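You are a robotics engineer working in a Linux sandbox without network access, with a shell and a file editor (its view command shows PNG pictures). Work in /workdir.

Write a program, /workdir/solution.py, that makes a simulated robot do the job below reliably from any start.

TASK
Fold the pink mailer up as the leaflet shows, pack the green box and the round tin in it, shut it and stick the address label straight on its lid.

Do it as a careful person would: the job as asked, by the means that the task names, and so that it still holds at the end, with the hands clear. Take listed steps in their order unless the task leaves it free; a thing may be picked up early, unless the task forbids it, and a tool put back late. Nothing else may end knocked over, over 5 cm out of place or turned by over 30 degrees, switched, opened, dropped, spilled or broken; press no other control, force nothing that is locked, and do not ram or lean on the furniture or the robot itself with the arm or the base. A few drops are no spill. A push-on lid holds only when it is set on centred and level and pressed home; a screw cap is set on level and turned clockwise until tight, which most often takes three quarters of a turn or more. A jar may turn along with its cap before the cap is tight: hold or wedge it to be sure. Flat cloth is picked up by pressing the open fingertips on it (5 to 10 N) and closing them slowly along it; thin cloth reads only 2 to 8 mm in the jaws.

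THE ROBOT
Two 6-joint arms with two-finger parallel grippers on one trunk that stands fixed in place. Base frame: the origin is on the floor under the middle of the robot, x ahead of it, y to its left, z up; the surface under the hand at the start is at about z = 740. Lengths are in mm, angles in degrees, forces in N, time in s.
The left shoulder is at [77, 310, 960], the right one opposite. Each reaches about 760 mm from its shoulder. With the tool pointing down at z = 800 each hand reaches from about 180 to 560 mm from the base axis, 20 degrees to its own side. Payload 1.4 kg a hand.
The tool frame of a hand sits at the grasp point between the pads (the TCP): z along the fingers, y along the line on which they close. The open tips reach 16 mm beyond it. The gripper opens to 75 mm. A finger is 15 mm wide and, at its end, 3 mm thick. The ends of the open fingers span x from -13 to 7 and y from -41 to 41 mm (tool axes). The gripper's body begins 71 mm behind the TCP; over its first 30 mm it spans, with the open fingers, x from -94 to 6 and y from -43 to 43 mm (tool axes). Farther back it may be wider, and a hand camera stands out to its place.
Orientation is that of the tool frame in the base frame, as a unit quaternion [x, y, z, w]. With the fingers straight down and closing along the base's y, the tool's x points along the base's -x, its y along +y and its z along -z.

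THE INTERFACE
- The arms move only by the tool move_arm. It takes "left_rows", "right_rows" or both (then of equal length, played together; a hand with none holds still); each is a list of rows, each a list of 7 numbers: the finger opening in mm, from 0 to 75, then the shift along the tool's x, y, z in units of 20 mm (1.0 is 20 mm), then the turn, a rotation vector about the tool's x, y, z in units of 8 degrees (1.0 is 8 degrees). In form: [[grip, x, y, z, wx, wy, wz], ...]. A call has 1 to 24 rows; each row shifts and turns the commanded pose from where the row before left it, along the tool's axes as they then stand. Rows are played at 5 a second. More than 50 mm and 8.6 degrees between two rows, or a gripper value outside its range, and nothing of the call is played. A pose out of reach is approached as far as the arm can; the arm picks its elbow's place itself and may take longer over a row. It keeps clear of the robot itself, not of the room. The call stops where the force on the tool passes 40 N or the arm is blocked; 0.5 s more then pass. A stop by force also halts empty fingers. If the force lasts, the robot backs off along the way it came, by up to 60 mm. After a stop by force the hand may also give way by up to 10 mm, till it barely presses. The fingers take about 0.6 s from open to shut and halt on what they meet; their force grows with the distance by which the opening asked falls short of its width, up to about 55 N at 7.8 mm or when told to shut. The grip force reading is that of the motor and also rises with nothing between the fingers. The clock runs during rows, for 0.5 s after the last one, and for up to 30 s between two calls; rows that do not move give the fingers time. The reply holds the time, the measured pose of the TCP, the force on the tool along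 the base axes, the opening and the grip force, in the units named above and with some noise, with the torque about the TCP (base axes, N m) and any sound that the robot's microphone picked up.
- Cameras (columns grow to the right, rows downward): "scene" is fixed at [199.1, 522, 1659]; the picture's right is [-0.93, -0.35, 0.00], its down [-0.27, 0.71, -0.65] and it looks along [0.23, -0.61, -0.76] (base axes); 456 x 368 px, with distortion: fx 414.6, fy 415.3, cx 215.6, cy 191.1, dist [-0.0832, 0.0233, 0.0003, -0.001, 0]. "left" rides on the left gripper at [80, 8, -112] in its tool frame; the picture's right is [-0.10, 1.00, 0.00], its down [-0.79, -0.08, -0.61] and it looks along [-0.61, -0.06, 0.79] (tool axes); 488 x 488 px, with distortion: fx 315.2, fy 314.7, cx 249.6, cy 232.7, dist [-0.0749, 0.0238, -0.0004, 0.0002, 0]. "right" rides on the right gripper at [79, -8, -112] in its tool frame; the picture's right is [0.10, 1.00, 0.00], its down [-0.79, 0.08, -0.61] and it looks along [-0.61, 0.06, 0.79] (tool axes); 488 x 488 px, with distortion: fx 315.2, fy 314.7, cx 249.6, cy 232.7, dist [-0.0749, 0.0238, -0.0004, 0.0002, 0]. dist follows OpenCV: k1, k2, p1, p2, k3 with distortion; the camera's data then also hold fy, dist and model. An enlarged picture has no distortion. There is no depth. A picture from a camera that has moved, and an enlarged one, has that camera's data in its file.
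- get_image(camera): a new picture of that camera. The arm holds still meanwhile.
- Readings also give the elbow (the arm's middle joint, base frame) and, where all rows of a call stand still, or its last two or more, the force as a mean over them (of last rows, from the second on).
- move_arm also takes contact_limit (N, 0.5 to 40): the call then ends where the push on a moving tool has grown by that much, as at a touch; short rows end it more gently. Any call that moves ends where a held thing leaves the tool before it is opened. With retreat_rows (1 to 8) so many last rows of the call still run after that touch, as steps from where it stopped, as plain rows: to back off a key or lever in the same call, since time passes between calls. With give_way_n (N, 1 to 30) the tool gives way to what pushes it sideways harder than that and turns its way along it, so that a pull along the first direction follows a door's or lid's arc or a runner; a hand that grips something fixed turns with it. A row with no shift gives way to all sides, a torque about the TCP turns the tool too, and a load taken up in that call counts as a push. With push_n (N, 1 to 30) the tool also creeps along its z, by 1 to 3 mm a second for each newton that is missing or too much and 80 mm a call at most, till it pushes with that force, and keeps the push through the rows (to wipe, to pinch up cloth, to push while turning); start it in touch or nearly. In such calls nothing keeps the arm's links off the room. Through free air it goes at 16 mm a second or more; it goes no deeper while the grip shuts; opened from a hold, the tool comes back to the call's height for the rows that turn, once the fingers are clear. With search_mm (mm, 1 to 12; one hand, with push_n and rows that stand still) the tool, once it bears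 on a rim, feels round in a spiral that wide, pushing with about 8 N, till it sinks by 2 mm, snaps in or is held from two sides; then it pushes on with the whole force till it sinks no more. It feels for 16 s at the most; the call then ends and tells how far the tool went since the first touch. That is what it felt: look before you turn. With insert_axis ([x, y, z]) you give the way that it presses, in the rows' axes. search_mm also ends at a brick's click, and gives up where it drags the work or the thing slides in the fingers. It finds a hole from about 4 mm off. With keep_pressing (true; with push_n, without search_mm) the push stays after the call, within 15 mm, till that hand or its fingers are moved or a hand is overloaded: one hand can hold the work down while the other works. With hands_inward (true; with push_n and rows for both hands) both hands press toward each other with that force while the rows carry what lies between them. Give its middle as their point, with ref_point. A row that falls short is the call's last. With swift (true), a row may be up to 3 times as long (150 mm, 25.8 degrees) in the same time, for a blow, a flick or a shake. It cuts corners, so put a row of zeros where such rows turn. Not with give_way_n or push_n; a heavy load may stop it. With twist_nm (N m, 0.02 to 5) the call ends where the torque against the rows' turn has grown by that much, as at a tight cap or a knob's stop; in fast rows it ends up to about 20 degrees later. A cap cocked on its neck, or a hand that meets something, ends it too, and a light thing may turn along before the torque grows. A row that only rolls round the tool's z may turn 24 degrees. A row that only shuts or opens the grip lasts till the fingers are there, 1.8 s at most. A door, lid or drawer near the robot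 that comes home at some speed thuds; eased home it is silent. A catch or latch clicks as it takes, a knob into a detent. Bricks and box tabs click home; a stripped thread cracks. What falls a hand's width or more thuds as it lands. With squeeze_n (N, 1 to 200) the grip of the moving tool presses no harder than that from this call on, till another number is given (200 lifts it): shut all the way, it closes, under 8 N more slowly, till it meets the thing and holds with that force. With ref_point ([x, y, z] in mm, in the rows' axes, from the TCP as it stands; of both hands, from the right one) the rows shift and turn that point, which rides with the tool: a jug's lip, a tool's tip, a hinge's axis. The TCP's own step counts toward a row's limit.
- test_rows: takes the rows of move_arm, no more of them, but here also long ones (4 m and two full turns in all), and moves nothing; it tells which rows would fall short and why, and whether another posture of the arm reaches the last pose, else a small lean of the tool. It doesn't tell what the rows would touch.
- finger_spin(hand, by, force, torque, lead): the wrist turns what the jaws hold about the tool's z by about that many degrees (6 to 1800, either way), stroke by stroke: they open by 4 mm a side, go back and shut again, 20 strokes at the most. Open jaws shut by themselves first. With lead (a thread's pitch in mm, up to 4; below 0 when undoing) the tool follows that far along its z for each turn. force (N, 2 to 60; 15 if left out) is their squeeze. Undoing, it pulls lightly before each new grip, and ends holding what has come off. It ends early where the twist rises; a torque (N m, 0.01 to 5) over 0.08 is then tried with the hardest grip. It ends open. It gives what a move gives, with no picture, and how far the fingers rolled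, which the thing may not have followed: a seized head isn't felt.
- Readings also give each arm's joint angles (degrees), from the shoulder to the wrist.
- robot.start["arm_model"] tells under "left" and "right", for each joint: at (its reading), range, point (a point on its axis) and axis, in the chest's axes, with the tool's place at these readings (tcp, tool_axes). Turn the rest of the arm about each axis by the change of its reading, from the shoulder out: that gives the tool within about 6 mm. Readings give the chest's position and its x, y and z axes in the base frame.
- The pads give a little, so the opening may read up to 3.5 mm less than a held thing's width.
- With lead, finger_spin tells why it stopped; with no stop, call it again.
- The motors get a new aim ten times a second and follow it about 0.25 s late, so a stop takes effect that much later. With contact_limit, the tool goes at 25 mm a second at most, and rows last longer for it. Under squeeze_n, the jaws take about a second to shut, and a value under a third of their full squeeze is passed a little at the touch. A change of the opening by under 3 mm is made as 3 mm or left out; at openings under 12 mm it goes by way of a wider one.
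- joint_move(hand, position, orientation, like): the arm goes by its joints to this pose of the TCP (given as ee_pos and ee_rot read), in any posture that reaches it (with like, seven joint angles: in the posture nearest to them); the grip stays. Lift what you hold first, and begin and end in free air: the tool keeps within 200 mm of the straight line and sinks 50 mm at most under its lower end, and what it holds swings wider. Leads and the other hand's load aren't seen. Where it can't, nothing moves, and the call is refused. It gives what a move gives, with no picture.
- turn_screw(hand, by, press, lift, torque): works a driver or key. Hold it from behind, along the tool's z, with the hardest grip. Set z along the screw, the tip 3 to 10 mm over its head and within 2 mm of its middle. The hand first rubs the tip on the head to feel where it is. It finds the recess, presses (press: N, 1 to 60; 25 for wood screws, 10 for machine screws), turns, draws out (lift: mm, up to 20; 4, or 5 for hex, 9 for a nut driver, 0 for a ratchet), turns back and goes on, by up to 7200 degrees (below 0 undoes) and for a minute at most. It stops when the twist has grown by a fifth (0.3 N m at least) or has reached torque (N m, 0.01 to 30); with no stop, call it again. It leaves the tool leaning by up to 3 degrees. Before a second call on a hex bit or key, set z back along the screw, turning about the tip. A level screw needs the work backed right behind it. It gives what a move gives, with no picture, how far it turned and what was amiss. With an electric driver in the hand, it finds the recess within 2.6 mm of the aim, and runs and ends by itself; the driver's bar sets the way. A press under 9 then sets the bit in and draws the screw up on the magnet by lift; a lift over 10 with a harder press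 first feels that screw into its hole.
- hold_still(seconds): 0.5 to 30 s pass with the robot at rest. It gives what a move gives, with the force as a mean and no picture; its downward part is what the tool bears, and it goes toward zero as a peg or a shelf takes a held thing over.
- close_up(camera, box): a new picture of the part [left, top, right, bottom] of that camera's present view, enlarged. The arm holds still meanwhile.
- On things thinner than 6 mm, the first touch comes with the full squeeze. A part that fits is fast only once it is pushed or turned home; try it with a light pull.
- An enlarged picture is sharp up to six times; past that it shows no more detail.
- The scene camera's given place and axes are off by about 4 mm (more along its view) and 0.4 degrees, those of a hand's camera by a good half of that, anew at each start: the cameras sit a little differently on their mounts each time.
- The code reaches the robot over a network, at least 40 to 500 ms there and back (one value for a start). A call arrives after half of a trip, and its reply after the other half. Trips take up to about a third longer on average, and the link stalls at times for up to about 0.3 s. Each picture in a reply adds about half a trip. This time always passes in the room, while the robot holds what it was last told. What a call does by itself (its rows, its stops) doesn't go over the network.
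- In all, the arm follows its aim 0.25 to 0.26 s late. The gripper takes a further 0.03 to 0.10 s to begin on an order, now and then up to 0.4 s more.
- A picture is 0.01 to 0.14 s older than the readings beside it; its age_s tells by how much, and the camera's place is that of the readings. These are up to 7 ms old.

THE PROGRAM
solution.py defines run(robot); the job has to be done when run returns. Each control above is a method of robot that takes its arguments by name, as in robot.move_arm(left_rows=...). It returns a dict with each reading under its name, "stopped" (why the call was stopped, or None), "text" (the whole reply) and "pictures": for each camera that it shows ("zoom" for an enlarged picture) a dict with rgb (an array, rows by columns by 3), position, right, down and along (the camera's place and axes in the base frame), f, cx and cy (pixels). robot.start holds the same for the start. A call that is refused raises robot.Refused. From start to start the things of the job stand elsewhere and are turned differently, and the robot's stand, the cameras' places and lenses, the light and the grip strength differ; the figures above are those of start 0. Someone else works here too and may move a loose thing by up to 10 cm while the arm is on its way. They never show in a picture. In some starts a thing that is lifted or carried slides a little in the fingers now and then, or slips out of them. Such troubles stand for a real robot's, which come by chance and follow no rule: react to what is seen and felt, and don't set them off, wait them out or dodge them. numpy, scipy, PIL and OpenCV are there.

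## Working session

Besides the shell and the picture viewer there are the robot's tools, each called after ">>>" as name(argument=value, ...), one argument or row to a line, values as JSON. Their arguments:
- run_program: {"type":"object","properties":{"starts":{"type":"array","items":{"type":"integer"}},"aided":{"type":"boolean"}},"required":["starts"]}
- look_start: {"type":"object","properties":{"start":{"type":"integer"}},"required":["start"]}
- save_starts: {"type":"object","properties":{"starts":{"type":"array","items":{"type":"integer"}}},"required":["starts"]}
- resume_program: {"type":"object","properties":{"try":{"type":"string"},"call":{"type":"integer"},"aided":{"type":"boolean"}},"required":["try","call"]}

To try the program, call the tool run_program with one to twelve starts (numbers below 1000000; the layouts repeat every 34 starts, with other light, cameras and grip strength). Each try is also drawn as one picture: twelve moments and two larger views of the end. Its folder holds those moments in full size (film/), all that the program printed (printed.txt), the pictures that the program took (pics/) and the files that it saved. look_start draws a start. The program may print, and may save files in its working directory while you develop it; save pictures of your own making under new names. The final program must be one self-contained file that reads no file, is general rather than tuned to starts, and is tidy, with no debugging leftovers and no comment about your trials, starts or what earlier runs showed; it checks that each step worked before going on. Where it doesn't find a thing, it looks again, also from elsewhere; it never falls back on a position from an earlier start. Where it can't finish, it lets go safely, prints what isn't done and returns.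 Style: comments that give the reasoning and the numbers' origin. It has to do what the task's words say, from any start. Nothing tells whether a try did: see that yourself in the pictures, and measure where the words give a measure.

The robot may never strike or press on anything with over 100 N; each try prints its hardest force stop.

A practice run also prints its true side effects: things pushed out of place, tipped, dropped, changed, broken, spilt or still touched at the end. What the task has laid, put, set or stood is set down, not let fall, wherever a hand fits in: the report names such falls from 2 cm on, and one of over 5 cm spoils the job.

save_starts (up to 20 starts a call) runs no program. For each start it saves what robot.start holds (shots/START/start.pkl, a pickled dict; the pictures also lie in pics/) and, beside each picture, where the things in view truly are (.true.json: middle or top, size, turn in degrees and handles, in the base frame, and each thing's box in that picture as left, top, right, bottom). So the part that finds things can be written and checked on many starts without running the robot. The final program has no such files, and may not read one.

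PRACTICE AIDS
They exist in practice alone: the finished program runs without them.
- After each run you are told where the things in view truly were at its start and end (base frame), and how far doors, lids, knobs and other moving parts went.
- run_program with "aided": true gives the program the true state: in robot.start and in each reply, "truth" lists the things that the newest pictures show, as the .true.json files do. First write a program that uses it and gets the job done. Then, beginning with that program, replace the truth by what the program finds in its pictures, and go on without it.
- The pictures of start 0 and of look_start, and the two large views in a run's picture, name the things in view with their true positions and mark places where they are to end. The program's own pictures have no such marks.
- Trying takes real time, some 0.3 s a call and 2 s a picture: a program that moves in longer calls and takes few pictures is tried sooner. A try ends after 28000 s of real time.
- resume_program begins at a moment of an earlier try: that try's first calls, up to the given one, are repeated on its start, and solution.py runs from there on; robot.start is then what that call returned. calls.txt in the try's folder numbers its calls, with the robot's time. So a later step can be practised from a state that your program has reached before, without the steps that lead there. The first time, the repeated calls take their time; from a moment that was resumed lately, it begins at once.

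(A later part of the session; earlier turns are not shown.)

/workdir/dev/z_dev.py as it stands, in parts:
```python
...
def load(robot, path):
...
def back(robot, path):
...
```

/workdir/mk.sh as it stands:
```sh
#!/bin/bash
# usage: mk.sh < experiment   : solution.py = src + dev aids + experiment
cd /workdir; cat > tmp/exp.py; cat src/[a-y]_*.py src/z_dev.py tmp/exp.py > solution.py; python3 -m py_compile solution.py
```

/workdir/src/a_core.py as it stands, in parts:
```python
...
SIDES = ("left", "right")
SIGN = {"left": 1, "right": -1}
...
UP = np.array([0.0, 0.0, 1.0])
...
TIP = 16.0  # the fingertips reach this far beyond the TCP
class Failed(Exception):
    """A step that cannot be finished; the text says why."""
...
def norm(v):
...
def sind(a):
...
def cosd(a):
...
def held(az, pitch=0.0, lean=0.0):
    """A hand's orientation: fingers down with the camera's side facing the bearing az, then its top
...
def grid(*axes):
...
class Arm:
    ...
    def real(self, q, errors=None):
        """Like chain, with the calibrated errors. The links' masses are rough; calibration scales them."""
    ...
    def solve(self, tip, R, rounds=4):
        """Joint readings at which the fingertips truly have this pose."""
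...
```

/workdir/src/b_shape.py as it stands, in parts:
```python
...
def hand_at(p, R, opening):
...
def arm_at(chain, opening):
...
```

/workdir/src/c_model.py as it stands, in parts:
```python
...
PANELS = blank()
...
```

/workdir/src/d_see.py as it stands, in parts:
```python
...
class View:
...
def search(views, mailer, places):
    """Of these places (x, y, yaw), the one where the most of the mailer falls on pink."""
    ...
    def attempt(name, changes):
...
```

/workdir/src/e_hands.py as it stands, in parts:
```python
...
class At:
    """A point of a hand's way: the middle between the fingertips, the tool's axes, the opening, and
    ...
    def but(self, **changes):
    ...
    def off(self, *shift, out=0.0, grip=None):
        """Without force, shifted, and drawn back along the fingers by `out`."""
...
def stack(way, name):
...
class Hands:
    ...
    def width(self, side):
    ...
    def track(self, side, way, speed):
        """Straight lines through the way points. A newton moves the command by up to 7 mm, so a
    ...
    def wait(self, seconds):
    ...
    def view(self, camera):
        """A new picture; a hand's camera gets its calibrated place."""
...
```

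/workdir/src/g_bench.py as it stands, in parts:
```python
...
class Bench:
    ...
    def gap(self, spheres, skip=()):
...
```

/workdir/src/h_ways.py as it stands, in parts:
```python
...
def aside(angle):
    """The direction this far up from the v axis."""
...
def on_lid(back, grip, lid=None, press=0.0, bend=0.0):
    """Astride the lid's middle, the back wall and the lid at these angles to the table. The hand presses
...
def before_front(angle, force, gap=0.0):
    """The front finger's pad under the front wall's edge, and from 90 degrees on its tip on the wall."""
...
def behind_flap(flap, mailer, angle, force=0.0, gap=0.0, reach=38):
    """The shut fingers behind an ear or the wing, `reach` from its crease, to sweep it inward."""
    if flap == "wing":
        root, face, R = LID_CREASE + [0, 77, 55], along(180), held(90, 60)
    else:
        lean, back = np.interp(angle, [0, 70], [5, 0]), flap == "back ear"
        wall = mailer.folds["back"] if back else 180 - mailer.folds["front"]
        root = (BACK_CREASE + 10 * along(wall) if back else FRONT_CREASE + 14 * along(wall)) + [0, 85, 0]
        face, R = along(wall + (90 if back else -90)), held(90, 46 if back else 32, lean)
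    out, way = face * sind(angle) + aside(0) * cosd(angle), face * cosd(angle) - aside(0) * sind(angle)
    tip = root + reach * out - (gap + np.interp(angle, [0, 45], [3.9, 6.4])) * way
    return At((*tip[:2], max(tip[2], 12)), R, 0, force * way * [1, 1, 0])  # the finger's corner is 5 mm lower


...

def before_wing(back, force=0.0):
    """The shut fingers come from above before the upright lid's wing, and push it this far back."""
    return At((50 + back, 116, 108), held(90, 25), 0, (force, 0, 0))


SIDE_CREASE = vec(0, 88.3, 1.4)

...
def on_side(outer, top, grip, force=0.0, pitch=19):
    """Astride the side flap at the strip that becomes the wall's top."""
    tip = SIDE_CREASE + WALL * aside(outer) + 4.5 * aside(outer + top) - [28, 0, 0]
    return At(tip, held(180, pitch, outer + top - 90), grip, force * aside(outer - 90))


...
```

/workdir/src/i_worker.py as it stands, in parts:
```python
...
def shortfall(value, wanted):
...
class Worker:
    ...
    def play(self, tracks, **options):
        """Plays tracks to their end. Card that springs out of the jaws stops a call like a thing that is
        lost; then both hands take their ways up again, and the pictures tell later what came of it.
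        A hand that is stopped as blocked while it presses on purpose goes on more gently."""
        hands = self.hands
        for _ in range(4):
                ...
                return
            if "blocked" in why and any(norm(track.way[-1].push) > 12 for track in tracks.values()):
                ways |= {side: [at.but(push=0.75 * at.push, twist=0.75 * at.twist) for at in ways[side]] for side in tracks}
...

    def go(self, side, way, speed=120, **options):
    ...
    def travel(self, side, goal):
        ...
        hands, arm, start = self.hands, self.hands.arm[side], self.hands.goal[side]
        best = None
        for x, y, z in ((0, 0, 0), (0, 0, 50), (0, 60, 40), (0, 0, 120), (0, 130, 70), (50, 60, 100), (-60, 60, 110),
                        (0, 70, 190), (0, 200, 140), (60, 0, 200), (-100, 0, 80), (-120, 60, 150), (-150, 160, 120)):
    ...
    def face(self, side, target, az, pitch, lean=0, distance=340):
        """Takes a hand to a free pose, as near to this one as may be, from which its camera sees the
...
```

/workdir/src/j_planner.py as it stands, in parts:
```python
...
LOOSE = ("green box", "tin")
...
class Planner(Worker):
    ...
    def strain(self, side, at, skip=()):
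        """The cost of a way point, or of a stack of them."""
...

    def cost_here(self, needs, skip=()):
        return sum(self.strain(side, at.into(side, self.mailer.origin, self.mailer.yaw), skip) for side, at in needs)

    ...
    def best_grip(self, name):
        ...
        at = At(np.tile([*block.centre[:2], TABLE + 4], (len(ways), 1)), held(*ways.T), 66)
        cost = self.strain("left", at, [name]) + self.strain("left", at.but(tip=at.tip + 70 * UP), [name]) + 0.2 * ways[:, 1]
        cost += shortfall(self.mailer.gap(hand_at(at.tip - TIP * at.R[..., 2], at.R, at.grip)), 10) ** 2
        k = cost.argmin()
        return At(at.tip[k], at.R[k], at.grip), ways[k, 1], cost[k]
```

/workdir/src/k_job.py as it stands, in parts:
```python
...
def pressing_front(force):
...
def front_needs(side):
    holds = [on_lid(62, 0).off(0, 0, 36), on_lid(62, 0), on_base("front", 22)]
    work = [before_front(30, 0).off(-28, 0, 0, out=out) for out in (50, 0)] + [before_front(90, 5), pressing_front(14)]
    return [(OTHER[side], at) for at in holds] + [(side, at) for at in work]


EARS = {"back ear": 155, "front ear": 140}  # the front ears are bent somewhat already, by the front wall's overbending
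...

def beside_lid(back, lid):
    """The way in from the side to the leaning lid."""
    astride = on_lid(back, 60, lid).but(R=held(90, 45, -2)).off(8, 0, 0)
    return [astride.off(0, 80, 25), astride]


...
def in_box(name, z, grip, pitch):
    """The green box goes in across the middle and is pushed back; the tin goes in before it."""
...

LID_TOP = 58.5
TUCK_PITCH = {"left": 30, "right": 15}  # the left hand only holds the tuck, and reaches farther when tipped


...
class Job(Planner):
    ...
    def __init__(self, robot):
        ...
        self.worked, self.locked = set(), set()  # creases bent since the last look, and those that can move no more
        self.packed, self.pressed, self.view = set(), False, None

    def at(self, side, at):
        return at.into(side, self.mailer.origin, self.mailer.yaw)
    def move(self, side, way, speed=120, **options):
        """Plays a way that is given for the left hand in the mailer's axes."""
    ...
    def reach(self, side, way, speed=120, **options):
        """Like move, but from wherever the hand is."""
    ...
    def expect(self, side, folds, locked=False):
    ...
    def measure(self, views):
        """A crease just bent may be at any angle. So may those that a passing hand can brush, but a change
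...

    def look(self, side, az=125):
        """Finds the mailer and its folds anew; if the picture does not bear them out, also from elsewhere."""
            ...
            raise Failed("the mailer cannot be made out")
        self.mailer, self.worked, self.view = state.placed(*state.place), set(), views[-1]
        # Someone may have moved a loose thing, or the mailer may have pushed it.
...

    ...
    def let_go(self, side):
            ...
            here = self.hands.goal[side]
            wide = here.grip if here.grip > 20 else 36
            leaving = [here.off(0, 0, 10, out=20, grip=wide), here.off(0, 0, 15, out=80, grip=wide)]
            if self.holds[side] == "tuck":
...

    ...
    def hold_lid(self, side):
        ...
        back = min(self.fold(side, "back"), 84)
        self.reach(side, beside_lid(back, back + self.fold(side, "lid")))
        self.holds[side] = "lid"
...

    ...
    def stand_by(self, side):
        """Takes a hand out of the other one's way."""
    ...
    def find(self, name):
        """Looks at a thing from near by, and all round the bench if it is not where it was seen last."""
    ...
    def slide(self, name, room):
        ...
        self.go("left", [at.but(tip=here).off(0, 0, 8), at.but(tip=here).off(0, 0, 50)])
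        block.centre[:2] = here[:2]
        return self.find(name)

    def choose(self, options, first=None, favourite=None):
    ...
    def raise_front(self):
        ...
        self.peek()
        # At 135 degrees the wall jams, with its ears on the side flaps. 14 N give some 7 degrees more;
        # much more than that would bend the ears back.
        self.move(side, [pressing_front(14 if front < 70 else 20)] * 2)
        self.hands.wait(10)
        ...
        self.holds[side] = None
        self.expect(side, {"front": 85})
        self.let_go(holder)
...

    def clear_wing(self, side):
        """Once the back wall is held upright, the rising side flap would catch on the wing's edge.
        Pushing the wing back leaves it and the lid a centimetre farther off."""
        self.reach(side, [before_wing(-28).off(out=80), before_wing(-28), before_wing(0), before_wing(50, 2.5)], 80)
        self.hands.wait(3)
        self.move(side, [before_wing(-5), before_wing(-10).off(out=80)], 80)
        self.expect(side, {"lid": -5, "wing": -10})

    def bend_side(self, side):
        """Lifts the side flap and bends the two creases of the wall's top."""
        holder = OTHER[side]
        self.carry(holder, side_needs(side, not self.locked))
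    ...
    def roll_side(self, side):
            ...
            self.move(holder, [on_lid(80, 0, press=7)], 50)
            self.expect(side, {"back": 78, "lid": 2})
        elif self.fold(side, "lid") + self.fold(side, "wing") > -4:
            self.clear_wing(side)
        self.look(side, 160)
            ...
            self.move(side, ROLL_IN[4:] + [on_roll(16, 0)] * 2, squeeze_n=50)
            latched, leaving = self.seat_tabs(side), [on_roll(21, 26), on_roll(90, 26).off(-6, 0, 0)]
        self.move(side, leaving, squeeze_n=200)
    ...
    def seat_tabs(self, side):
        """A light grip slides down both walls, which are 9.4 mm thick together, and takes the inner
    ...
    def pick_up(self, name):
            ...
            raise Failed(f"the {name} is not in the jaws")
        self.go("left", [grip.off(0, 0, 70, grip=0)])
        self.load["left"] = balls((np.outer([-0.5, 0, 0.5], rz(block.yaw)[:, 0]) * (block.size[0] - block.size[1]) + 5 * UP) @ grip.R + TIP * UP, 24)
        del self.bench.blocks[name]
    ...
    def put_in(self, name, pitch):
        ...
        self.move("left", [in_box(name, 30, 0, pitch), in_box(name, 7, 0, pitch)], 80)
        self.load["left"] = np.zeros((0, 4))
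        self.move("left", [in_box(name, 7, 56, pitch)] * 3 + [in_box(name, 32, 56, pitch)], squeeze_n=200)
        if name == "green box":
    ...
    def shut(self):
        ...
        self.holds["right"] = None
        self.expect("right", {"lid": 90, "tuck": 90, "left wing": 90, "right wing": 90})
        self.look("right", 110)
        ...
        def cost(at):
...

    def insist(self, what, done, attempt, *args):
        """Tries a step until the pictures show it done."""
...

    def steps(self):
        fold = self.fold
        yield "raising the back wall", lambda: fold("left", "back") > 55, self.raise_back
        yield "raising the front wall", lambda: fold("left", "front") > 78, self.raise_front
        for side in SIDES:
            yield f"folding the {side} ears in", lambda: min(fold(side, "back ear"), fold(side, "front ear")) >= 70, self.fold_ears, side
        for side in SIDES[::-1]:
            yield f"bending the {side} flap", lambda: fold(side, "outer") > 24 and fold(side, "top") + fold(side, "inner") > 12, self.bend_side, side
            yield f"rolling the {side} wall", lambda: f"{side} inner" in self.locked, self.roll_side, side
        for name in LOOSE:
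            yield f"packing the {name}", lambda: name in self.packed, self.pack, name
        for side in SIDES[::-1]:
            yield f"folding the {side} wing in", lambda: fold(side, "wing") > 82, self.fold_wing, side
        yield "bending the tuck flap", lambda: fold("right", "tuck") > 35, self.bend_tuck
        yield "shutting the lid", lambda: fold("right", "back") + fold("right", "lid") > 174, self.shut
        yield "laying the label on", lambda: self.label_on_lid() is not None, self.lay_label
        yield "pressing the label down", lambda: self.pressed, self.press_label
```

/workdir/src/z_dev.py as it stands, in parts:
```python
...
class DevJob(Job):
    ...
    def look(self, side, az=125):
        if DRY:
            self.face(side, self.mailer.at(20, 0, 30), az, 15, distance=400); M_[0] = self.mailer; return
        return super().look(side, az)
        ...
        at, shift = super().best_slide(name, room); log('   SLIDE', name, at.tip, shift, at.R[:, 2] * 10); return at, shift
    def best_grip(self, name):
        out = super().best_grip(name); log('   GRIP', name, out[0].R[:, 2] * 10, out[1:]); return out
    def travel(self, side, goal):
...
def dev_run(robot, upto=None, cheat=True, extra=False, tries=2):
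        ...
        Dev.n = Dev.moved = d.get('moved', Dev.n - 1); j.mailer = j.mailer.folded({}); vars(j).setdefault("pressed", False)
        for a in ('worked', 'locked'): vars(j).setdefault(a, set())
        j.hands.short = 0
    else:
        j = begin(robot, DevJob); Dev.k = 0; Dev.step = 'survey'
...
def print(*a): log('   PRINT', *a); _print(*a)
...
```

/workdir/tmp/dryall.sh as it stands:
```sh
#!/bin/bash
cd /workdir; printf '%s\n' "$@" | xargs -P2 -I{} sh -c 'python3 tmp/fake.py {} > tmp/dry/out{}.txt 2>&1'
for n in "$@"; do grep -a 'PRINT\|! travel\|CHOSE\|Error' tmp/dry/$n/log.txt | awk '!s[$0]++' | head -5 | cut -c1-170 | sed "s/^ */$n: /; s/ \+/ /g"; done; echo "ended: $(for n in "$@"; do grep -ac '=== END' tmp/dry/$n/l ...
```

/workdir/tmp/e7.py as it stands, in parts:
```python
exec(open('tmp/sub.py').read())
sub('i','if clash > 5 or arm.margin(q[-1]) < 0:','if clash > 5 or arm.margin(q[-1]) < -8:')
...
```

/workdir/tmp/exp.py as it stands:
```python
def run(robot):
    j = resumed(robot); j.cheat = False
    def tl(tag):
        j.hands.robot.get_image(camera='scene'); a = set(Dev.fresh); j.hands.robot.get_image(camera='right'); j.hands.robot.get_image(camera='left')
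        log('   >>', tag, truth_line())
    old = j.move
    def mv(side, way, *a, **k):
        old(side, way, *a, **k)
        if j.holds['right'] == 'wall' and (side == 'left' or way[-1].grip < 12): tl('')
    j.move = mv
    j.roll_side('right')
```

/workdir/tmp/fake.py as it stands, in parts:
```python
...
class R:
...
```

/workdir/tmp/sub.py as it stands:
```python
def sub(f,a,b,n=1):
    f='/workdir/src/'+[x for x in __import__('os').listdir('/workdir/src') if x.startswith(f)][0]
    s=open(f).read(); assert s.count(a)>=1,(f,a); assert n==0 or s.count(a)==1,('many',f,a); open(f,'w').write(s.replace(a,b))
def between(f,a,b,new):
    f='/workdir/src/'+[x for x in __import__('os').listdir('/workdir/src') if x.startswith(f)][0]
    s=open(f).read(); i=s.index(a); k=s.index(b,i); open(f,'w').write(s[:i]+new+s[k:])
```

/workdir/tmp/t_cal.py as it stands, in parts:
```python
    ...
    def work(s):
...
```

```bash
cd /workdir && cp -r src old/src_ctx13a && python3 - <<'E'
exec(open('tmp/sub.py').read())
# 1. looks
between('k','    def look(self, side, az=125):','        self.mailer, self.worked, self.view =','''    def look(self, side, az=145):
        """Finds the mailer and its folds anew; if the picture does not bear them out, also from elsewhere.
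        From before the front wall's plane, no wall is seen edge-on."""
        views = []
        for az, pitch, distance in ((az, 15, 400), (az + (45 if az < 135 else -35), 8, 440), (130, 25, 480)):
            self.face(side, self.mailer.at(20, 0, 30), az + SIGN[side] * self.mailer.yaw, pitch, distance=distance)
            views.append(self.hands.view(side))
            state = self.measure(views)
            if state.support > 0.65:
                break
        else:
            self.worked = set(PANELS)
            state = self.measure(views)
        if state.support < 0.4:
            raise Failed("the mailer cannot be made out")
''')
sub('z','def look(self, side, az=125):','def look(self, side, az=145):')
sub('z',"self.face(side, self.mailer.at(20, 0, 30), az, 15, distance=400)","self.face(side, self.mailer.at(20, 0, 30), az + SIGN[side] * self.mailer.yaw, 15, distance=400)")
between('k','    def insist(self, what, done','    def steps(self):','''    def insist(self, what, creases, done, attempt, *args):
        """Tries a step until the pictures show it done."""
        for self.tried in range(self.TRIES):
            if done():
                return
            try:
                attempt(*args)
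            except Failed as why:
                print(f"{what}: {why}")
                self.worked.update(creases)
                self.recover()
        if not done():
            raise Failed(what)

    def release(self):
        """Sets down what is carried, and lets go: first with the hand that works, then with the one that holds."""
        if self.taken_at and self.hands.width("left") > 30:
            with suppress(Failed):
                self.travel("left", self.taken_at.off(0, 0, 70))
                self.go("left", [self.taken_at], 60)
        self.taken_at = None
        for side in sorted(SIDES, key=lambda side: self.holds[side] in ("base", "front", "lid", "tuck")):
            with suppress(Failed):
                self.let_go(side)
            self.holds[side], self.load[side] = None, np.zeros((0, 4))

    def recover(self):
        self.release()
        self.stand_by("right")
        self.look("left")

''')
between('k','    def steps(self):','        yield "laying the label on"','''    def steps(self):
        """The leaflet's steps: each with the creases it works on, the test for it, and the work."""
        fold = self.fold
        yield "raising the back wall", ["back", "lid"], lambda: fold("left", "back") > 55, self.raise_back
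        # A front wall that leans out by over 7 degrees keeps its ear from going into the side wall.
        yield "raising the front wall", ["front"], lambda: fold("left", "front") > (83.5 if self.tried < 2 else 78), self.raise_front
        for side in SIDES:
            ears = [f"{side} {ear}" for ear in EARS]
            yield f"folding the {side} ears in", ears, lambda: min(fold(side, ear) for ear in EARS) >= 70, self.fold_ears, side
        for side in SIDES[::-1]:
            wall = [f"{side} {name}" for name in ("outer", "top", "inner")]
            yield f"bending the {side} flap", wall, lambda: fold(side, "outer") > 24 and fold(side, "top") + fold(side, "inner") > 12, self.bend_side, side
            yield f"rolling the {side} wall", wall, lambda: f"{side} inner" in self.locked, self.roll_side, side
        for name in LOOSE:
            yield f"packing the {name}", [], lambda: name in self.packed, self.pack, name
        for side in SIDES[::-1]:
            yield f"folding the {side} wing in", [f"{side} wing"], lambda: fold(side, "wing") > 82, self.fold_wing, side
        yield "bending the tuck flap", ["lid", "tuck"], lambda: fold("right", "tuck") > 35, self.bend_tuck
        yield "shutting the lid", ["lid", "tuck"], lambda: fold("right", "back") + fold("right", "lid") > 174, self.shut
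        self.expect("left", SHUT_FOLDS, locked=True)
''')
sub('k','yield "laying the label on", lambda','yield "laying the label on", [], lambda')
sub('k','yield "pressing the label down", lambda','yield "pressing the label down", [], lambda')
sub('k','''self.expect("right", {"lid": 90, "tuck": 90, "left wing": 90, "right wing": 90})''','self.expect("right", SHUT_FOLDS)')
sub('k','LID_TOP = 58.5\n','LID_TOP = 58.5\nSHUT_FOLDS = {"lid": 91, "tuck": 89, "left wing": 90, "right wing": 90}\n')
sub('k','''        self.packed, self.pressed, self.view = set(), False, None
''','''        self.packed, self.pressed, self.view = set(), False, None
        self.tried, self.taken_at = 0, None  # tries at this step so far; where the thing in the left hand lay
''')
sub('k','''        self.go("left", [grip.off(0, 0, 70, grip=0)])
''','''        self.taken_at = grip.but(grip=0)
        self.go("left", [self.taken_at.off(0, 0, 70)])
''')
sub('k','''        self.load["left"] = np.zeros((0, 4))
        self.move("left", [in_box(name, 7, 56''','''        self.load["left"], self.taken_at = np.zeros((0, 4)), None
        self.move("left", [in_box(name, 7, 56''')
sub('k','''            wide = here.grip if here.grip > 20 else 36
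''','''            wide = 62 if self.holds[side] in LOOSE else here.grip if here.grip > 20 else 36
''')
sub('z','''        for a in ('worked', 'locked'): vars(j).setdefault(a, set())''','''        for a in ('worked', 'locked'): vars(j).setdefault(a, set())
        j.tried = 0; j.taken_at = None''')
sub('z','j.hands.short = 0\n    return j','j.hands.short = 0; j.tried = 0; j.taken_at = None\n    return j')
# 2. front wall
sub('k','''        # At 135 degrees the wall jams, with its ears on the side flaps. 14 N give some 7 degrees more;
        # much more than that would bend the ears back.
        self.move(side, [pressing_front(14 if front < 70 else 20)] * 2)''','''        # At 135 degrees the wall jams, with its ears on the side flaps. 20 N give some 10 degrees more;
        # much more than that would bend the ears far back.
        self.move(side, [pressing_front(20 if front < 70 else 27)] * 2)''')
sub('k','before_front(90, 5), pressing_front(14)]','before_front(90, 5), pressing_front(17)]')
sub('k','self.expect(side, {"front": 85})','self.expect(side, {"front": 86, "left front ear": -11, "right front ear": -11})')
# 3. grip on the side flap
sub('h','4.5 * aside(outer + top)','2.8 * aside(outer + top)')
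# 4. back ear, wing
sub('h','held(90, 46 if back else 32, lean)','held(110, 50, lean) if back else held(90, 32, lean)')
between('h','def before_wing(','SIDE_CREASE =','''def before_wing(back, force=0.0, lid=90, wing=0):
    """The shut fingers come from above before the wing of the raised lid, and push it this far back."""
    return At((50 + 108 * cosd(lid) / sind(lid) - 49 * sind(wing) + back, 77 + 39 * cosd(wing), 108), held(90, 25), 0, (force, 0, 0))


''')
between('k','    def clear_wing(self, side):','    def bend_side(','''    def clear_wing(self, side):
        """Once the back wall is held upright, the rising side flap would catch on the wing's edge.
        Pushing the wing back leaves it and the lid a centimetre farther off."""
        lid, wing = min(self.fold(side, "back") + self.fold(side, "lid"), 90), max(self.fold(side, "wing"), 0)
        way = [before_wing(back, 0, lid, share * wing) for back, share in ((-28, 1), (0, 1), (0, 0.5), (0, 0))]
        self.reach(side, [way[0].off(out=80)] + way + [before_wing(50, 2.5, lid)], 80)
        self.hands.wait(3)
        self.move(side, [before_wing(-5, 0, lid), before_wing(-10, 0, lid).off(out=80)], 80)
        self.expect(side, {"wing": -10} if "lid" in self.holds.values() else {"wing": -10, "lid": -5})

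''')
sub('k','''            self.expect(side, {"back": 78, "lid": 2})
        elif self.fold(side, "lid") + self.fold(side, "wing") > -4:
            self.clear_wing(side)''','''            self.expect(side, {"back": 78, "lid": 2})
        if self.fold(side, "wing") > (12 if first else -4 - self.fold(side, "lid")):
            self.clear_wing(side)''')
sub('k','''def beside_lid(back, lid):
    """The way in from the side to the leaning lid."""
    astride = on_lid(back, 60, lid).but(R=held(90, 45, -2)).off(8, 0, 0)''','''def beside_lid(back, lid, wing=0):
    """The way in from the side to the leaning lid, the front finger before a wing that stands inward."""
    astride = on_lid(back, 75 if wing > 20 else 60, lid).but(R=held(90, 45, -2)).off(-6 if wing > 20 else 8, 0, 0)''')
sub('k','self.reach(side, beside_lid(back, back + self.fold(side, "lid")))','self.reach(side, beside_lid(back, back + self.fold(side, "lid"), self.fold(side, "wing")))')
# 5.
sub('k','''            latched, leaving = self.seat_tabs(side), [''','''            latched, leaving = self.hands.width(side) < 12 and self.seat_tabs(side), [''')
sub('i','''            if "blocked" in why and any(norm(track.way[-1].push) > 12 for track in tracks.values()):''','''            if re.search("blocked|force", why) and any(norm(stack(track.way, "push")).max() > 12 for track in tracks.values()):''')
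sub('i','A hand that is stopped as blocked while it presses on purpose goes on more gently.','A hand that is stopped while it presses hard on purpose goes on more gently.')
# 6, 7. the arm against the mailer
sub('j','''    def cost_here(self, needs, skip=()):''','''    def brushing(self, side, at):
        """The cost of the arm's coming near the mailer, which even a light touch would push or tip."""
        arm = self.hands.arm[side]
        return shortfall(self.mailer.gap(arm_at(arm.real(arm.solve(at.tip, at.R, rounds=1)), at.grip)), 12) ** 2

    def cost_here(self, needs, skip=()):''')
between('j','''        best = None
        for az, pitch in grid([110, 145, 180, 215]''','    def best_grip(','''        shifts, cost = shifts[cost.argsort()[:40]], np.sort(cost)[:40]
        best = None
        for az, pitch in grid([75, 110, 145, 180, 215], [5, 22, 40, 55]):
            at = At(top, held(az, pitch), 22, (0, 0, -5))
            way = at.but(tip=top + np.multiply.outer([0, 0.25, 0.5, 0.75, 1], shifts), R=np.tile(at.R, (5, len(shifts), 1, 1)))
            total = cost + (self.strain("left", way, [name]) + self.brushing("left", way)).max(0) + self.brushing("left", at.off(0, 0, 40))
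            if best is None or total.min() < best[0]:
                best = total.min(), at, shifts[total.argmin()]
        return best[1:]

''')
sub('j','''        cost = self.strain("left", at, [name]) + self.strain("left", at.but(tip=at.tip + 70 * UP), [name]) + 0.2 * ways[:, 1]
        cost += shortfall(self.mailer.gap(hand_at(at.tip - TIP * at.R[..., 2], at.R, at.grip)), 10) ** 2
''','''        cost = 0.2 * ways[:, 1] + sum(self.strain("left", each, [name]) + self.brushing("left", each) for each in (at, at.but(tip=at.tip + 70 * UP)))
''')
sub('k','''        block.centre[:2] = here[:2]
        return self.find(name)''','''        block.centre[:2] = here[:2]
        self.look("left")
        return self.find(name)''')
E
echo "def run(robot): dev_run(robot, tries=3)" | ./mk.sh && time tmp/dryall.sh 0 1 2 3 4 5 6 9 10 14 15 17 19 26 27 28 30 31 33
```

```text
2: CHOSE 10 right [374. 51. -8.] cost 78 4r:field10 7r:J6 13r:body4 rim 52
9: CHOSE 0 right [376. 24. -4.] cost 22 3r:body9 rim 9
9: CHOSE 3 left [312. 99. 5.] cost 34 rim 6
10: CHOSE 2 right [442. 0. -19.] cost 22 rim 6
15: CHOSE 0 left [386. 108.5 37. ] cost 115 3l:J4,body1 rim 7
15: CHOSE 10 right [370. 53.5 -7. ] cost 97 4r:field13 6r:labe14,feed15 7r:J6 13r:body2 rim 45
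19: CHOSE 0 right [368. 45.5 0. ] cost 49 6r:body5 rim 6
27: CHOSE 0 left [422. 100.5 12.5] cost 73 3l:J2 rim 10
27: CHOSE 10 right [388. 28. -10.] cost 23 6r:labe14,feed14 rim 40
30: CHOSE 0 left [442. 91. 27.] cost 20 rim -4
31: CHOSE 4 left [374. 41.5 -8. ] cost 34 rim 6
33: CHOSE 10 right [372. 49.5 -7. ] cost 64 4r:field13 7r:J7 13r:body3 rim 35
ended: 19 of 19
real	3m7.303s
user	5m4.901s
sys	0m1.997s
```

>>> run_program(
  starts=[347,348,351,352,353,356,358,360,361,362,363,364],
  aided=true,
)

```text
start 347: the program ran to its end; ended at 141 s after 93 calls; force stops 0; side effects: none; picture: runs/108_start347/film.png
truly, at the start (base frame, mm): pink mailer middle [248.0, 101.0, 741.0], turned -89.0 degrees; green box middle [447.0, 350.0, 749.0], turned 48.0 degrees; pink mailer inside top [252.0, 101.0, 743.0], turned -89.0 degrees; round tin middle [390.0, 248.0, 748.0], turned -42.0 degrees; address label middle [369.0, -230.0, 815.0], turned -97.0 degrees; pink mailer right wall top middle [249.0, -49.0, 741.0], turned to 0.0 degrees (shut 90.0, open 0.0); pink mailer right outer wall middle [249.0, -17.0, 741.0], turned to -0.0 degrees (shut 90.0, open 0.0); pink mailer left back ear middle [329.0, 210.0, 741.0], turned to 0.0 degrees (shut 90.0, open 0.0); pink mailer right inner wall middle [250.0, -81.0, 741.0], turned to 0.0 degrees (shut 90.0, open 0.0); pink mailer right back ear middle [331.0, -7.0, 741.0], turned to 0.0 degrees (shut 90.0, open 0.0); pink mailer left wall top middle [247.0, 251.0, 741.0], turned to 0.0 degrees (shut 90.0, open 0.0); pink mailer left outer wall middle [247.0, 218.0, 741.0], turned to -0.0 degrees (shut 90.0, open 0.0); pink mailer left inner wall middle [246.0, 283.0, 741.0], turned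 to 0.0 degrees (shut 90.0, open 0.0); pink mailer right front ear middle [167.0, -8.0, 741.0], turned to -0.0 degrees (shut 90.0, open 0.0); pink mailer left lid wing middle [412.0, 201.0, 741.0], turned to 0.0 degrees (shut 90.0, open 0.0); pink mailer back wall middle [331.0, 102.0, 741.0], turned to -0.0 degrees (shut 90.0, open 0.0)
truly, at the end (base frame, mm): pink mailer middle [196.0, 111.0, 741.0], turned -91.0 degrees; green box middle [447.0, 350.0, 749.0], turned 48.0 degrees; pink mailer inside top [200.0, 111.0, 743.0], turned -91.0 degrees; round tin middle [386.0, 253.0, 748.0], turned -43.0 degrees; address label middle [369.0, -230.0, 815.0], turned -97.0 degrees; pink mailer right inner wall middle [192.0, -71.0, 742.0], turned to -0.0 degrees (shut 90.0, open 0.0); pink mailer left lid wing middle [346.0, 206.0, 800.0], turned to 1.2 degrees (shut 90.0, open 0.0); pink mailer left back ear middle [275.0, 218.0, 758.0], turned to 5.7 degrees (shut 90.0, open 0.0); pink mailer right wall top middle [192.0, -39.0, 742.0], turned to -0.0 degrees (shut 90.0, open 0.0); pink mailer left wall top middle [199.0, 261.0, 742.0], turned to 1.1 degrees (shut 90.0, open 0.0); pink mailer left outer wall middle [198.0, 228.0, 742.0], turned to 0.2 degrees (shut 90.0, open 0.0); pink mailer left inner wall middle [200.0, 292.0, 743.0], turned to 1.1 degrees (shut 90.0, open 0.0); pink mailer right lid wing middle [340.0, 10.0, 803.0], turned to 11.2 degrees (shut 90.0, open 0.0); pink mailer right back ear middle [271.0, 0.0, 756.0], turned to -0.0 degrees (shut 90.0, open 0.0); label feeder middle [411.0, -236.0, 777.0], turned -97.0 degrees; pink mailer right outer wall middle [193.0, -7.0, 742.0], turned to 0.0 degrees (shut 90.0, open 0.0)
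truly, parts that move: pink mailer right wall top turns from 90 (shut) to 0 (open) degrees: 0 at the start, 0 to 0 on the way, -0 at the end; pink mailer right outer wall turns from 90 (shut) to 0 (open) degrees: -0 at the start, -0.5 to -0 on the way, 0 at the end; pink mailer left back ear turns from 90 (shut) to 0 (open) degrees: 0 at the start, 0 to 15.1 on the way, 5.7 at the end; pink mailer right inner wall turns from 90 (shut) to 0 (open) degrees: 0 at the start, 0 to 0 on the way, -0 at the end; pink mailer right back ear turns from 90 (shut) to 0 (open) degrees: 0 at the start, 0 to 0 on the way, -0 at the end; pink mailer left wall top turns from 90 (shut) to 0 (open) degrees: 0 at the start, 0 to 1.3 on the way, 1.1 at the end; pink mailer left outer wall turns from 90 (shut) to 0 (open) degrees: -0 at the start, -0 to 9 on the way, 0.2 at the end; pink mailer left inner wall turns from 90 (shut) to 0 (open) degrees: 0 at the start, 0 to 1.2 on the way, 1.1 at the end
 PANELS if name in gains.keys() - fixed})
  File "solution.py", line 643, in recognise
    guess = refold(views, kept, state.confirmed, gains)
  File "solution.py", line 620, in refold
    first, last, step = RANGES[name.split()[-1]]
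                        ~~~~~~^^^^^^^^^^^^^^^^^^
KeyError: 'base'

start 348: the program ran to its end; ended at 770 s after 427 calls; force stops 1, the hardest at 40 N; side effects: none; picture: runs/108_start348/film.png
truly, at the start (base frame, mm): pink mailer middle [341.0, 7.0, 741.0], turned -85.0 degrees; green box middle [580.0, 238.0, 749.0], turned 89.0 degrees; pink mailer inside top [345.0, 7.0, 743.0], turned -85.0 degrees; round tin middle [431.0, 259.0, 748.0], turned 10.0 degrees; address label middle [522.0, -184.0, 815.0], turned -100.0 degrees; pink mailer right outer wall middle [352.0, -110.0, 741.0], turned to -0.0 degrees (shut 90.0, open 0.0); pink mailer right front ear middle [270.0, -108.0, 741.0], turned to -0.0 degrees (shut 90.0, open 0.0); pink mailer right wall top middle [355.0, -142.0, 741.0], turned to 0.0 degrees (shut 90.0, open 0.0); pink mailer right inner wall middle [357.0, -174.0, 741.0], turned to 0.0 degrees (shut 90.0, open 0.0); pink mailer front wall middle [259.0, 0.0, 741.0], turned to 0.0 degrees (shut 90.0, open 0.0); pink mailer right back ear middle [432.0, -94.0, 741.0], turned to 0.0 degrees (shut 90.0, open 0.0); pink mailer back wall middle [424.0, 14.0, 741.0], turned to -0.0 degrees (shut 90.0, open 0.0); pink mailer left inner wall middle [325.0, 188.0, 741.0], turned to 0.0 degrees (shut 90.0, open 0.0); pink mailer left wall top middle [328.0, 156.0, 741.0], turned to 0.0 degrees (shut 90.0, open 0.0); pink mailer right lid wing middle [514.0, -76.0, 741.0], turned to 0.0 degrees (shut 90.0, open 0.0); pink mailer left outer wall middle [331.0, 124.0, 741.0], turned to -0.0 degrees (shut 90.0, open 0.0)
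truly, at the end (base frame, mm): address label middle [362.0, 29.0, 799.0], turned -101.0 degrees; pink mailer left wall top middle [381.0, 115.0, 800.0], turned to 83.7 degrees (shut 90.0, open 0.0); pink mailer right wall top middle [348.0, -52.0, 800.0], turned to 82.9 degrees (shut 90.0, open 0.0); pink mailer left lid wing middle [380.0, 108.0, 776.0], turned to 89.1 degrees (shut 90.0, open 0.0); pink mailer left outer wall middle [382.0, 119.0, 771.0], turned to 89.6 degrees (shut 90.0, open 0.0); pink mailer left inner wall middle [380.0, 112.0, 772.0], turned to 95.5 degrees (shut 90.0, open 0.0); pink mailer right outer wall middle [347.0, -55.0, 771.0], turned to 89.6 degrees (shut 90.0, open 0.0); pink mailer right inner wall middle [348.0, -48.0, 772.0], turned to 96.3 degrees (shut 90.0, open 0.0); pink mailer lid middle [365.0, 32.0, 797.0], turned to 91.4 degrees (shut 90.0, open 0.0); pink mailer front wall middle [311.0, 43.0, 770.0], turned to 89.4 degrees (shut 90.0, open 0.0); pink mailer tuck flap middle [314.0, 42.0, 769.0], turned to 88.1 degrees (shut 90.0, open 0.0); pink mailer back wall middle [417.0, 21.0, 771.0], turned to 91.1 degrees (shut 90.0, open 0.0); label feeder middle [564.0, -191.0, 777.0], turned -100.0 degrees; earth block middle [480.0, 458.0, 760.0], turned -90.0 degrees
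truly, parts that move: pink mailer right outer wall turns from 90 (shut) to 0 (open) degrees: -0 at the start, -2.5 to 90.7 on the way, 89.6 at the end; pink mailer right front ear turns from 90 (shut) to 0 (open) degrees: -0 at the start, -33.9 to 156.5 on the way, 89.5 at the end; pink mailer right wall top turns from 90 (shut) to 0 (open) degrees: 0 at the start, -1.8 to 98.6 on the way, 82.9 at the end; pink mailer right inner wall turns from 90 (shut) to 0 (open) degrees: 0 at the start, -2.1 to 110.8 on the way, 96.3 at the end; pink mailer front wall turns from 90 (shut) to 0 (open) degrees: 0 at the start, 0 to 148.4 on the way, 89.4 at the end; pink mailer right back ear turns from 90 (shut) to 0 (open) degrees: 0 at the start, -9.3 to 160.9 on the way, 89.5 at the end; pink mailer back wall turns from 90 (shut) to 0 (open) degrees: -0 at the start, -0 to 91.3 on the way, 91.1 at the end; pink mailer left inner wall turns from 90 (shut) to 0 (open) degrees: 0 at the start, -3.1 to 108.4 on the way, 95.5 at the end

start 351: the program ran to its end; ended at 828 s after 403 calls; force stops 0; side effects: none; picture: runs/108_start351/film.png
truly, at the start (base frame, mm): pink mailer middle [254.0, 9.0, 741.0], turned -99.0 degrees; green box middle [299.0, 326.0, 749.0], turned 64.0 degrees; pink mailer inside top [258.0, 8.0, 743.0], turned -99.0 degrees; round tin middle [427.0, 235.0, 748.0], turned -72.0 degrees; address label middle [467.0, -218.0, 815.0], turned -71.0 degrees; pink mailer right outer wall middle [237.0, -108.0, 741.0], turned to -0.0 degrees (shut 90.0, open 0.0); pink mailer back wall middle [337.0, -4.0, 741.0], turned to -0.0 degrees (shut 90.0, open 0.0); pink mailer right back ear middle [319.0, -111.0, 741.0], turned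 to 0.0 degrees (shut 90.0, open 0.0); pink mailer right wall top middle [232.0, -140.0, 741.0], turned to 0.0 degrees (shut 90.0, open 0.0); pink mailer front wall middle [173.0, 21.0, 741.0], turned to -0.0 degrees (shut 90.0, open 0.0); pink mailer right front ear middle [157.0, -87.0, 741.0], turned to -0.0 degrees (shut 90.0, open 0.0); pink mailer right inner wall middle [227.0, -171.0, 741.0], turned to 0.0 degrees (shut 90.0, open 0.0); pink mailer lid middle [417.0, -16.0, 741.0], turned to -0.0 degrees (shut 90.0, open 0.0); pink mailer right lid wing middle [403.0, -113.0, 741.0], turned to 0.0 degrees (shut 90.0, open 0.0); pink mailer left outer wall middle [272.0, 125.0, 741.0], turned to -0.0 degrees (shut 90.0, open 0.0); pink mailer left back ear middle [352.0, 104.0, 741.0], turned to 0.0 degrees (shut 90.0, open 0.0)
truly, at the end (base frame, mm): pink mailer middle [351.0, 32.0, 741.0], turned -106.0 degrees; green box middle [379.0, 22.0, 752.0], turned -106.0 degrees; pink mailer inside top [355.0, 31.0, 743.0], turned -106.0 degrees; round tin middle [333.0, 40.0, 752.0], turned 17.0 degrees; address label middle [467.0, -218.0, 815.0], turned -71.0 degrees; pink mailer left lid wing middle [369.0, 107.0, 813.0], turned to 89.8 degrees (shut 90.0, open 0.0); pink mailer left wall top middle [374.0, 114.0, 800.0], turned to 81.3 degrees (shut 90.0, open 0.0); pink mailer left front ear middle [345.0, 122.0, 769.0], turned to 89.5 degrees (shut 90.0, open 0.0); pink mailer left outer wall middle [375.0, 117.0, 771.0], turned to 89.6 degrees (shut 90.0, open 0.0); pink mailer left inner wall middle [373.0, 111.0, 772.0], turned to 97.9 degrees (shut 90.0, open 0.0); pink mailer tuck flap middle [296.0, 48.0, 862.0], turned to 32.7 degrees (shut 90.0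, open 0.0); earth block middle [430.0, 458.0, 760.0], turned -90.0 degrees; pink mailer lid middle [361.0, 29.0, 830.0], turned to 52.9 degrees (shut 90.0, open 0.0); pink mailer front wall middle [299.0, 47.0, 770.0], turned to 90.3 degrees (shut 90.0, open 0.0); pink mailer right lid wing middle [328.0, -41.0, 813.0], turned to 89.7 degrees (shut 90.0, open 0.0); pink mailer right wall top middle [328.0, -50.0, 800.0], turned to 81.8 degrees (shut 90.0, open 0.0)
truly, parts that move: pink mailer right outer wall turns from 90 (shut) to 0 (open) degrees: -0 at the start, -2.5 to 90.8 on the way, 89.6 at the end; pink mailer back wall turns from 90 (shut) to 0 (open) degrees: -0 at the start, -0 to 91.3 on the way, 91.3 at the end; pink mailer right back ear turns from 90 (shut) to 0 (open) degrees: 0 at the start, -6.7 to 162 on the way, 89.5 at the end; pink mailer right wall top turns from 90 (shut) to 0 (open) degrees: 0 at the start, -0.4 to 98.6 on the way, 81.8 at the end; pink mailer front wall turns from 90 (shut) to 0 (open) degrees: -0 at the start, -0 to 158.9 on the way, 90.3 at the end; pink mailer right front ear turns from 90 (shut) to 0 (open) degrees: -0 at the start, -71.1 to 154.5 on the way, 89.5 at the end; pink mailer right inner wall turns from 90 (shut) to 0 (open) degrees: 0 at the start, -2.1 to 109.5 on the way, 97.4 at the end; pink mailer lid turns from 90 (shut) to 0 (open) degrees: -0 at the start, -9 to 86.8 on the way, 52.9 at the end
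 PANELS if name in gains.keys() - fixed})
  File "solution.py", line 643, in recognise
    guess = refold(views, kept, state.confirmed, gains)
  File "solution.py", line 620, in refold
    first, last, step = RANGES[name.split()[-1]]
                        ~~~~~~^^^^^^^^^^^^^^^^^^
KeyError: 'base'

start 352: the program ran to its end; ended at 750 s after 462 calls; force stops 0; side effects: none; picture: runs/108_start352/film.png
truly, at the start (base frame, mm): pink mailer middle [287.0, 158.0, 741.0], turned -104.0 degrees; green box middle [622.0, 276.0, 749.0], turned -11.0 degrees; pink mailer inside top [291.0, 157.0, 743.0], turned -104.0 degrees; round tin middle [441.0, 356.0, 748.0], turned 152.0 degrees; address label middle [458.0, -166.0, 815.0], turned -88.0 degrees; pink mailer right wall top middle [250.0, 12.0, 741.0], turned to 0.0 degrees (shut 90.0, open 0.0); pink mailer right inner wall middle [242.0, -18.0, 741.0], turned to 0.0 degrees (shut 90.0, open 0.0); pink mailer right outer wall middle [258.0, 44.0, 741.0], turned to -0.0 degrees (shut 90.0, open 0.0); pink mailer right back ear middle [339.0, 32.0, 741.0], turned to 0.0 degrees (shut 90.0, open 0.0); pink mailer right front ear middle [181.0, 72.0, 741.0], turned to -0.0 degrees (shut 90.0, open 0.0); pink mailer right lid wing middle [423.0, 22.0, 741.0], turned to 0.0 degrees (shut 90.0, open 0.0); pink mailer back wall middle [368.0, 137.0, 741.0], turned to -0.0 degrees (shut 90.0, open 0.0); pink mailer front wall middle [207.0, 178.0, 741.0], turned to 0.0 degrees (shut 90.0, open 0.0); pink mailer left inner wall middle [332.0, 334.0, 741.0], turned to 0.0 degrees (shut 90.0, open 0.0); pink mailer left wall top middle [324.0, 303.0, 741.0], turned to 0.0 degrees (shut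 90.0, open 0.0); pink mailer lid middle [446.0, 117.0, 741.0], turned to -0.0 degrees (shut 90.0, open 0.0)
truly, at the end (base frame, mm): address label middle [289.0, 73.0, 803.0], turned -95.0 degrees; pink mailer left wall top middle [297.0, 160.0, 800.0], turned to 82.2 degrees (shut 90.0, open 0.0); pink mailer right wall top middle [284.0, -10.0, 800.0], turned to 82.2 degrees (shut 90.0, open 0.0); pink mailer left lid wing middle [295.0, 152.0, 780.0], turned to 89.8 degrees (shut 90.0, open 0.0); pink mailer left outer wall middle [297.0, 163.0, 771.0], turned to 89.5 degrees (shut 90.0, open 0.0); pink mailer left inner wall middle [296.0, 156.0, 772.0], turned to 97.1 degrees (shut 90.0, open 0.0); pink mailer right outer wall middle [284.0, -13.0, 771.0], turned to 89.6 degrees (shut 90.0, open 0.0); pink mailer right lid wing middle [284.0, -2.0, 780.0], turned to 90.4 degrees (shut 90.0, open 0.0); pink mailer lid middle [291.0, 75.0, 801.0], turned to 87.3 degrees (shut 90.0, open 0.0); pink mailer right inner wall middle [285.0, -6.0, 772.0], turned to 97.0 degrees (shut 90.0, open 0.0); pink mailer left front ear middle [221.0, 175.0, 768.0], turned to -66.4 degrees (shut 90.0, open 0.0); pink mailer back wall middle [344.0, 71.0, 771.0], turned to 91.2 degrees (shut 90.0, open 0.0); pink mailer tuck flap middle [239.0, 79.0, 777.0], turned to 92.0 degrees (shut 90.0, open 0.0); pink mailer front wall middle [235.0, 79.0, 770.0], turned to 87.8 degrees (shut 90.0, open 0.0); label feeder middle [500.0, -165.0, 777.0], turned -88.0 degrees; earth block middle [430.0, 508.0, 760.0], turned -90.0 degrees
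truly, parts that move: pink mailer right wall top turns from 90 (shut) to 0 (open) degrees: 0 at the start, -0.4 to 98.3 on the way, 82.2 at the end; pink mailer right inner wall turns from 90 (shut) to 0 (open) degrees: 0 at the start, -2.2 to 110.4 on the way, 97 at the end; pink mailer right outer wall turns from 90 (shut) to 0 (open) degrees: -0 at the start, -3.3 to 90.8 on the way, 89.6 at the end; pink mailer right back ear turns from 90 (shut) to 0 (open) degrees: 0 at the start, -7.7 to 159 on the way, 89.5 at the end; pink mailer right front ear turns from 90 (shut) to 0 (open) degrees: -0 at the start, -78.9 to 153.8 on the way, 89.5 at the end; pink mailer right lid wing turns from 90 (shut) to 0 (open) degrees: 0 at the start, -0.5 to 156.7 on the way, 90.4 at the end; pink mailer back wall turns from 90 (shut) to 0 (open) degrees: -0 at the start, -0 to 91.3 on the way, 91.2 at the end; pink mailer front wall turns from 90 (shut) to 0 (open) degrees: 0 at the start, 0 to 161.2 on the way, 87.8 at the end
laying the label on: out of reach, approached as far as the arm can: row 1 (row 1: the arm would meet the robot's body; short by 26.0 mm and 0.0 degrees)

start 353: the program ran to its end; ended at 859 s after 479 calls; force stops 0; side effects: none; picture: runs/108_start353/film.png
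truly, at the start (base frame, mm): pink mailer middle [387.0, -132.0, 741.0], turned -92.0 degrees; green box middle [576.0, 78.0, 749.0], turned -14.0 degrees; pink mailer inside top [391.0, -132.0, 743.0], turned -92.0 degrees; round tin middle [566.0, 206.0, 748.0], turned -36.0 degrees; address label middle [519.0, -357.0, 815.0], turned -72.0 degrees; pink mailer right front ear middle [301.0, -237.0, 741.0], turned to -0.0 degrees (shut 90.0, open 0.0); green lead middle [285.0, 378.0, 743.0]; green plug middle [265.0, 511.0, 747.0], turned -12.0 degrees; green plug middle [305.0, 511.0, 747.0], turned -9.0 degrees; pink mailer right outer wall middle [383.0, -249.0, 741.0], turned to -0.0 degrees (shut 90.0, open 0.0); pink mailer right wall top middle [381.0, -281.0, 741.0], turned to 0.0 degrees (shut 90.0, open 0.0); blue plug middle [345.0, 501.0, 747.0], turned -174.0 degrees; blue lead middle [365.0, 378.0, 743.0]; pink mailer right inner wall middle [380.0, -313.0, 741.0], turned to 0.0 degrees (shut 90.0, open 0.0); pink mailer front wall middle [305.0, -128.0, 741.0], turned to 0.0 degrees (shut 90.0, open 0.0); blue plug middle [385.0, 501.0, 747.0], turned -150.0 degrees
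truly, at the end (base frame, mm): address label middle [386.0, -51.0, 800.0], turned -95.0 degrees; pink mailer left wall top middle [393.0, 33.0, 800.0], turned to 81.6 degrees (shut 90.0, open 0.0); pink mailer right wall top middle [376.0, -137.0, 800.0], turned to 80.3 degrees (shut 90.0, open 0.0); pink mailer left lid wing middle [393.0, 25.0, 776.0], turned to 90.2 degrees (shut 90.0, open 0.0); pink mailer left outer wall middle [394.0, 36.0, 771.0], turned to 89.6 degrees (shut 90.0, open 0.0); pink mailer left inner wall middle [393.0, 29.0, 772.0], turned to 97.6 degrees (shut 90.0, open 0.0); pink mailer right outer wall middle [376.0, -140.0, 771.0], turned to 89.6 degrees (shut 90.0, open 0.0); pink mailer right inner wall middle [377.0, -133.0, 772.0], turned to 98.9 degrees (shut 90.0, open 0.0); pink mailer lid middle [385.0, -52.0, 797.0], turned to 91.4 degrees (shut 90.0, open 0.0); pink mailer front wall middle [331.0, -46.0, 770.0], turned to 89.3 degrees (shut 90.0, open 0.0); pink mailer tuck flap middle [334.0, -47.0, 769.0], turned to 88.1 degrees (shut 90.0, open 0.0); pink mailer back wall middle [438.0, -57.0, 771.0], turned to 91.1 degrees (shut 90.0, open 0.0); label feeder middle [561.0, -344.0, 777.0], turned -71.0 degrees; earth block middle [480.0, 308.0, 760.0], turned -90.0 degrees; blue lead middle [365.0, 378.0, 743.0]; green lead middle [285.0, 378.0, 743.0]
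truly, parts that move: pink mailer right front ear turns from 90 (shut) to 0 (open) degrees: -0 at the start, -74.1 to 157.5 on the way, 89.5 at the end; pink mailer right outer wall turns from 90 (shut) to 0 (open) degrees: -0 at the start, -2.4 to 90.8 on the way, 89.6 at the end; pink mailer right wall top turns from 90 (shut) to 0 (open) degrees: 0 at the start, 0 to 98.5 on the way, 80.3 at the end; pink mailer right inner wall turns from 90 (shut) to 0 (open) degrees: 0 at the start, -2.2 to 112.2 on the way, 98.9 at the end; pink mailer front wall turns from 90 (shut) to 0 (open) degrees: 0 at the start, 0 to 159.7 on the way, 89.3 at the end; pink mailer right back ear turns from 90 (shut) to 0 (open) degrees: 0 at the start, -8.9 to 160.8 on the way, 89.5 at the end; pink mailer back wall turns from 90 (shut) to 0 (open) degrees: -0 at the start, -0 to 91.3 on the way, 91.1 at the end; pink mailer left inner wall turns from 90 (shut) to 0 (open) degrees: 0 at the start, -2.2 to 109.3 on the way, 97.6 at the end
packing the green box: the green box slipped out

start 356: the program ran to its end; ended at 672 s after 415 calls; force stops 0; side effects: mo mailer left roll is still touched; picture: runs/108_start356/film.png
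truly, at the start (base frame, mm): pink mailer middle [367.0, 27.0, 741.0], turned -88.0 degrees; green box middle [564.0, 251.0, 749.0], turned -98.0 degrees; pink mailer inside top [371.0, 28.0, 743.0], turned -88.0 degrees; round tin middle [359.0, 327.0, 748.0], turned -16.0 degrees; address label middle [520.0, -229.0, 815.0], turned -92.0 degrees; pink mailer right front ear middle [290.0, -84.0, 741.0], turned to -0.0 degrees (shut 90.0, open 0.0); pink mailer left inner wall middle [361.0, 209.0, 741.0], turned to 0.0 degrees (shut 90.0, open 0.0); pink mailer right outer wall middle [372.0, -90.0, 741.0], turned to -0.0 degrees (shut 90.0, open 0.0); pink mailer right wall top middle [373.0, -122.0, 741.0], turned to 0.0 degrees (shut 90.0, open 0.0); pink mailer left wall top middle [362.0, 177.0, 741.0], turned to 0.0 degrees (shut 90.0, open 0.0); pink mailer right inner wall middle [374.0, -154.0, 741.0], turned to 0.0 degrees (shut 90.0, open 0.0); pink mailer left outer wall middle [363.0, 145.0, 741.0], turned to -0.0 degrees (shut 90.0, open 0.0); pink mailer left front ear middle [282.0, 133.0, 741.0], turned to -0.0 degrees (shut 90.0, open 0.0); pink mailer front wall middle [285.0, 24.0, 741.0], turned to 0.0 degrees (shut 90.0, open 0.0); pink mailer right back ear middle [453.0, -78.0, 741.0], turned to 0.0 degrees (shut 90.0, open 0.0); pink mailer left back ear middle [445.0, 139.0, 741.0], turned to 0.0 degrees (shut 90.0, open 0.0)
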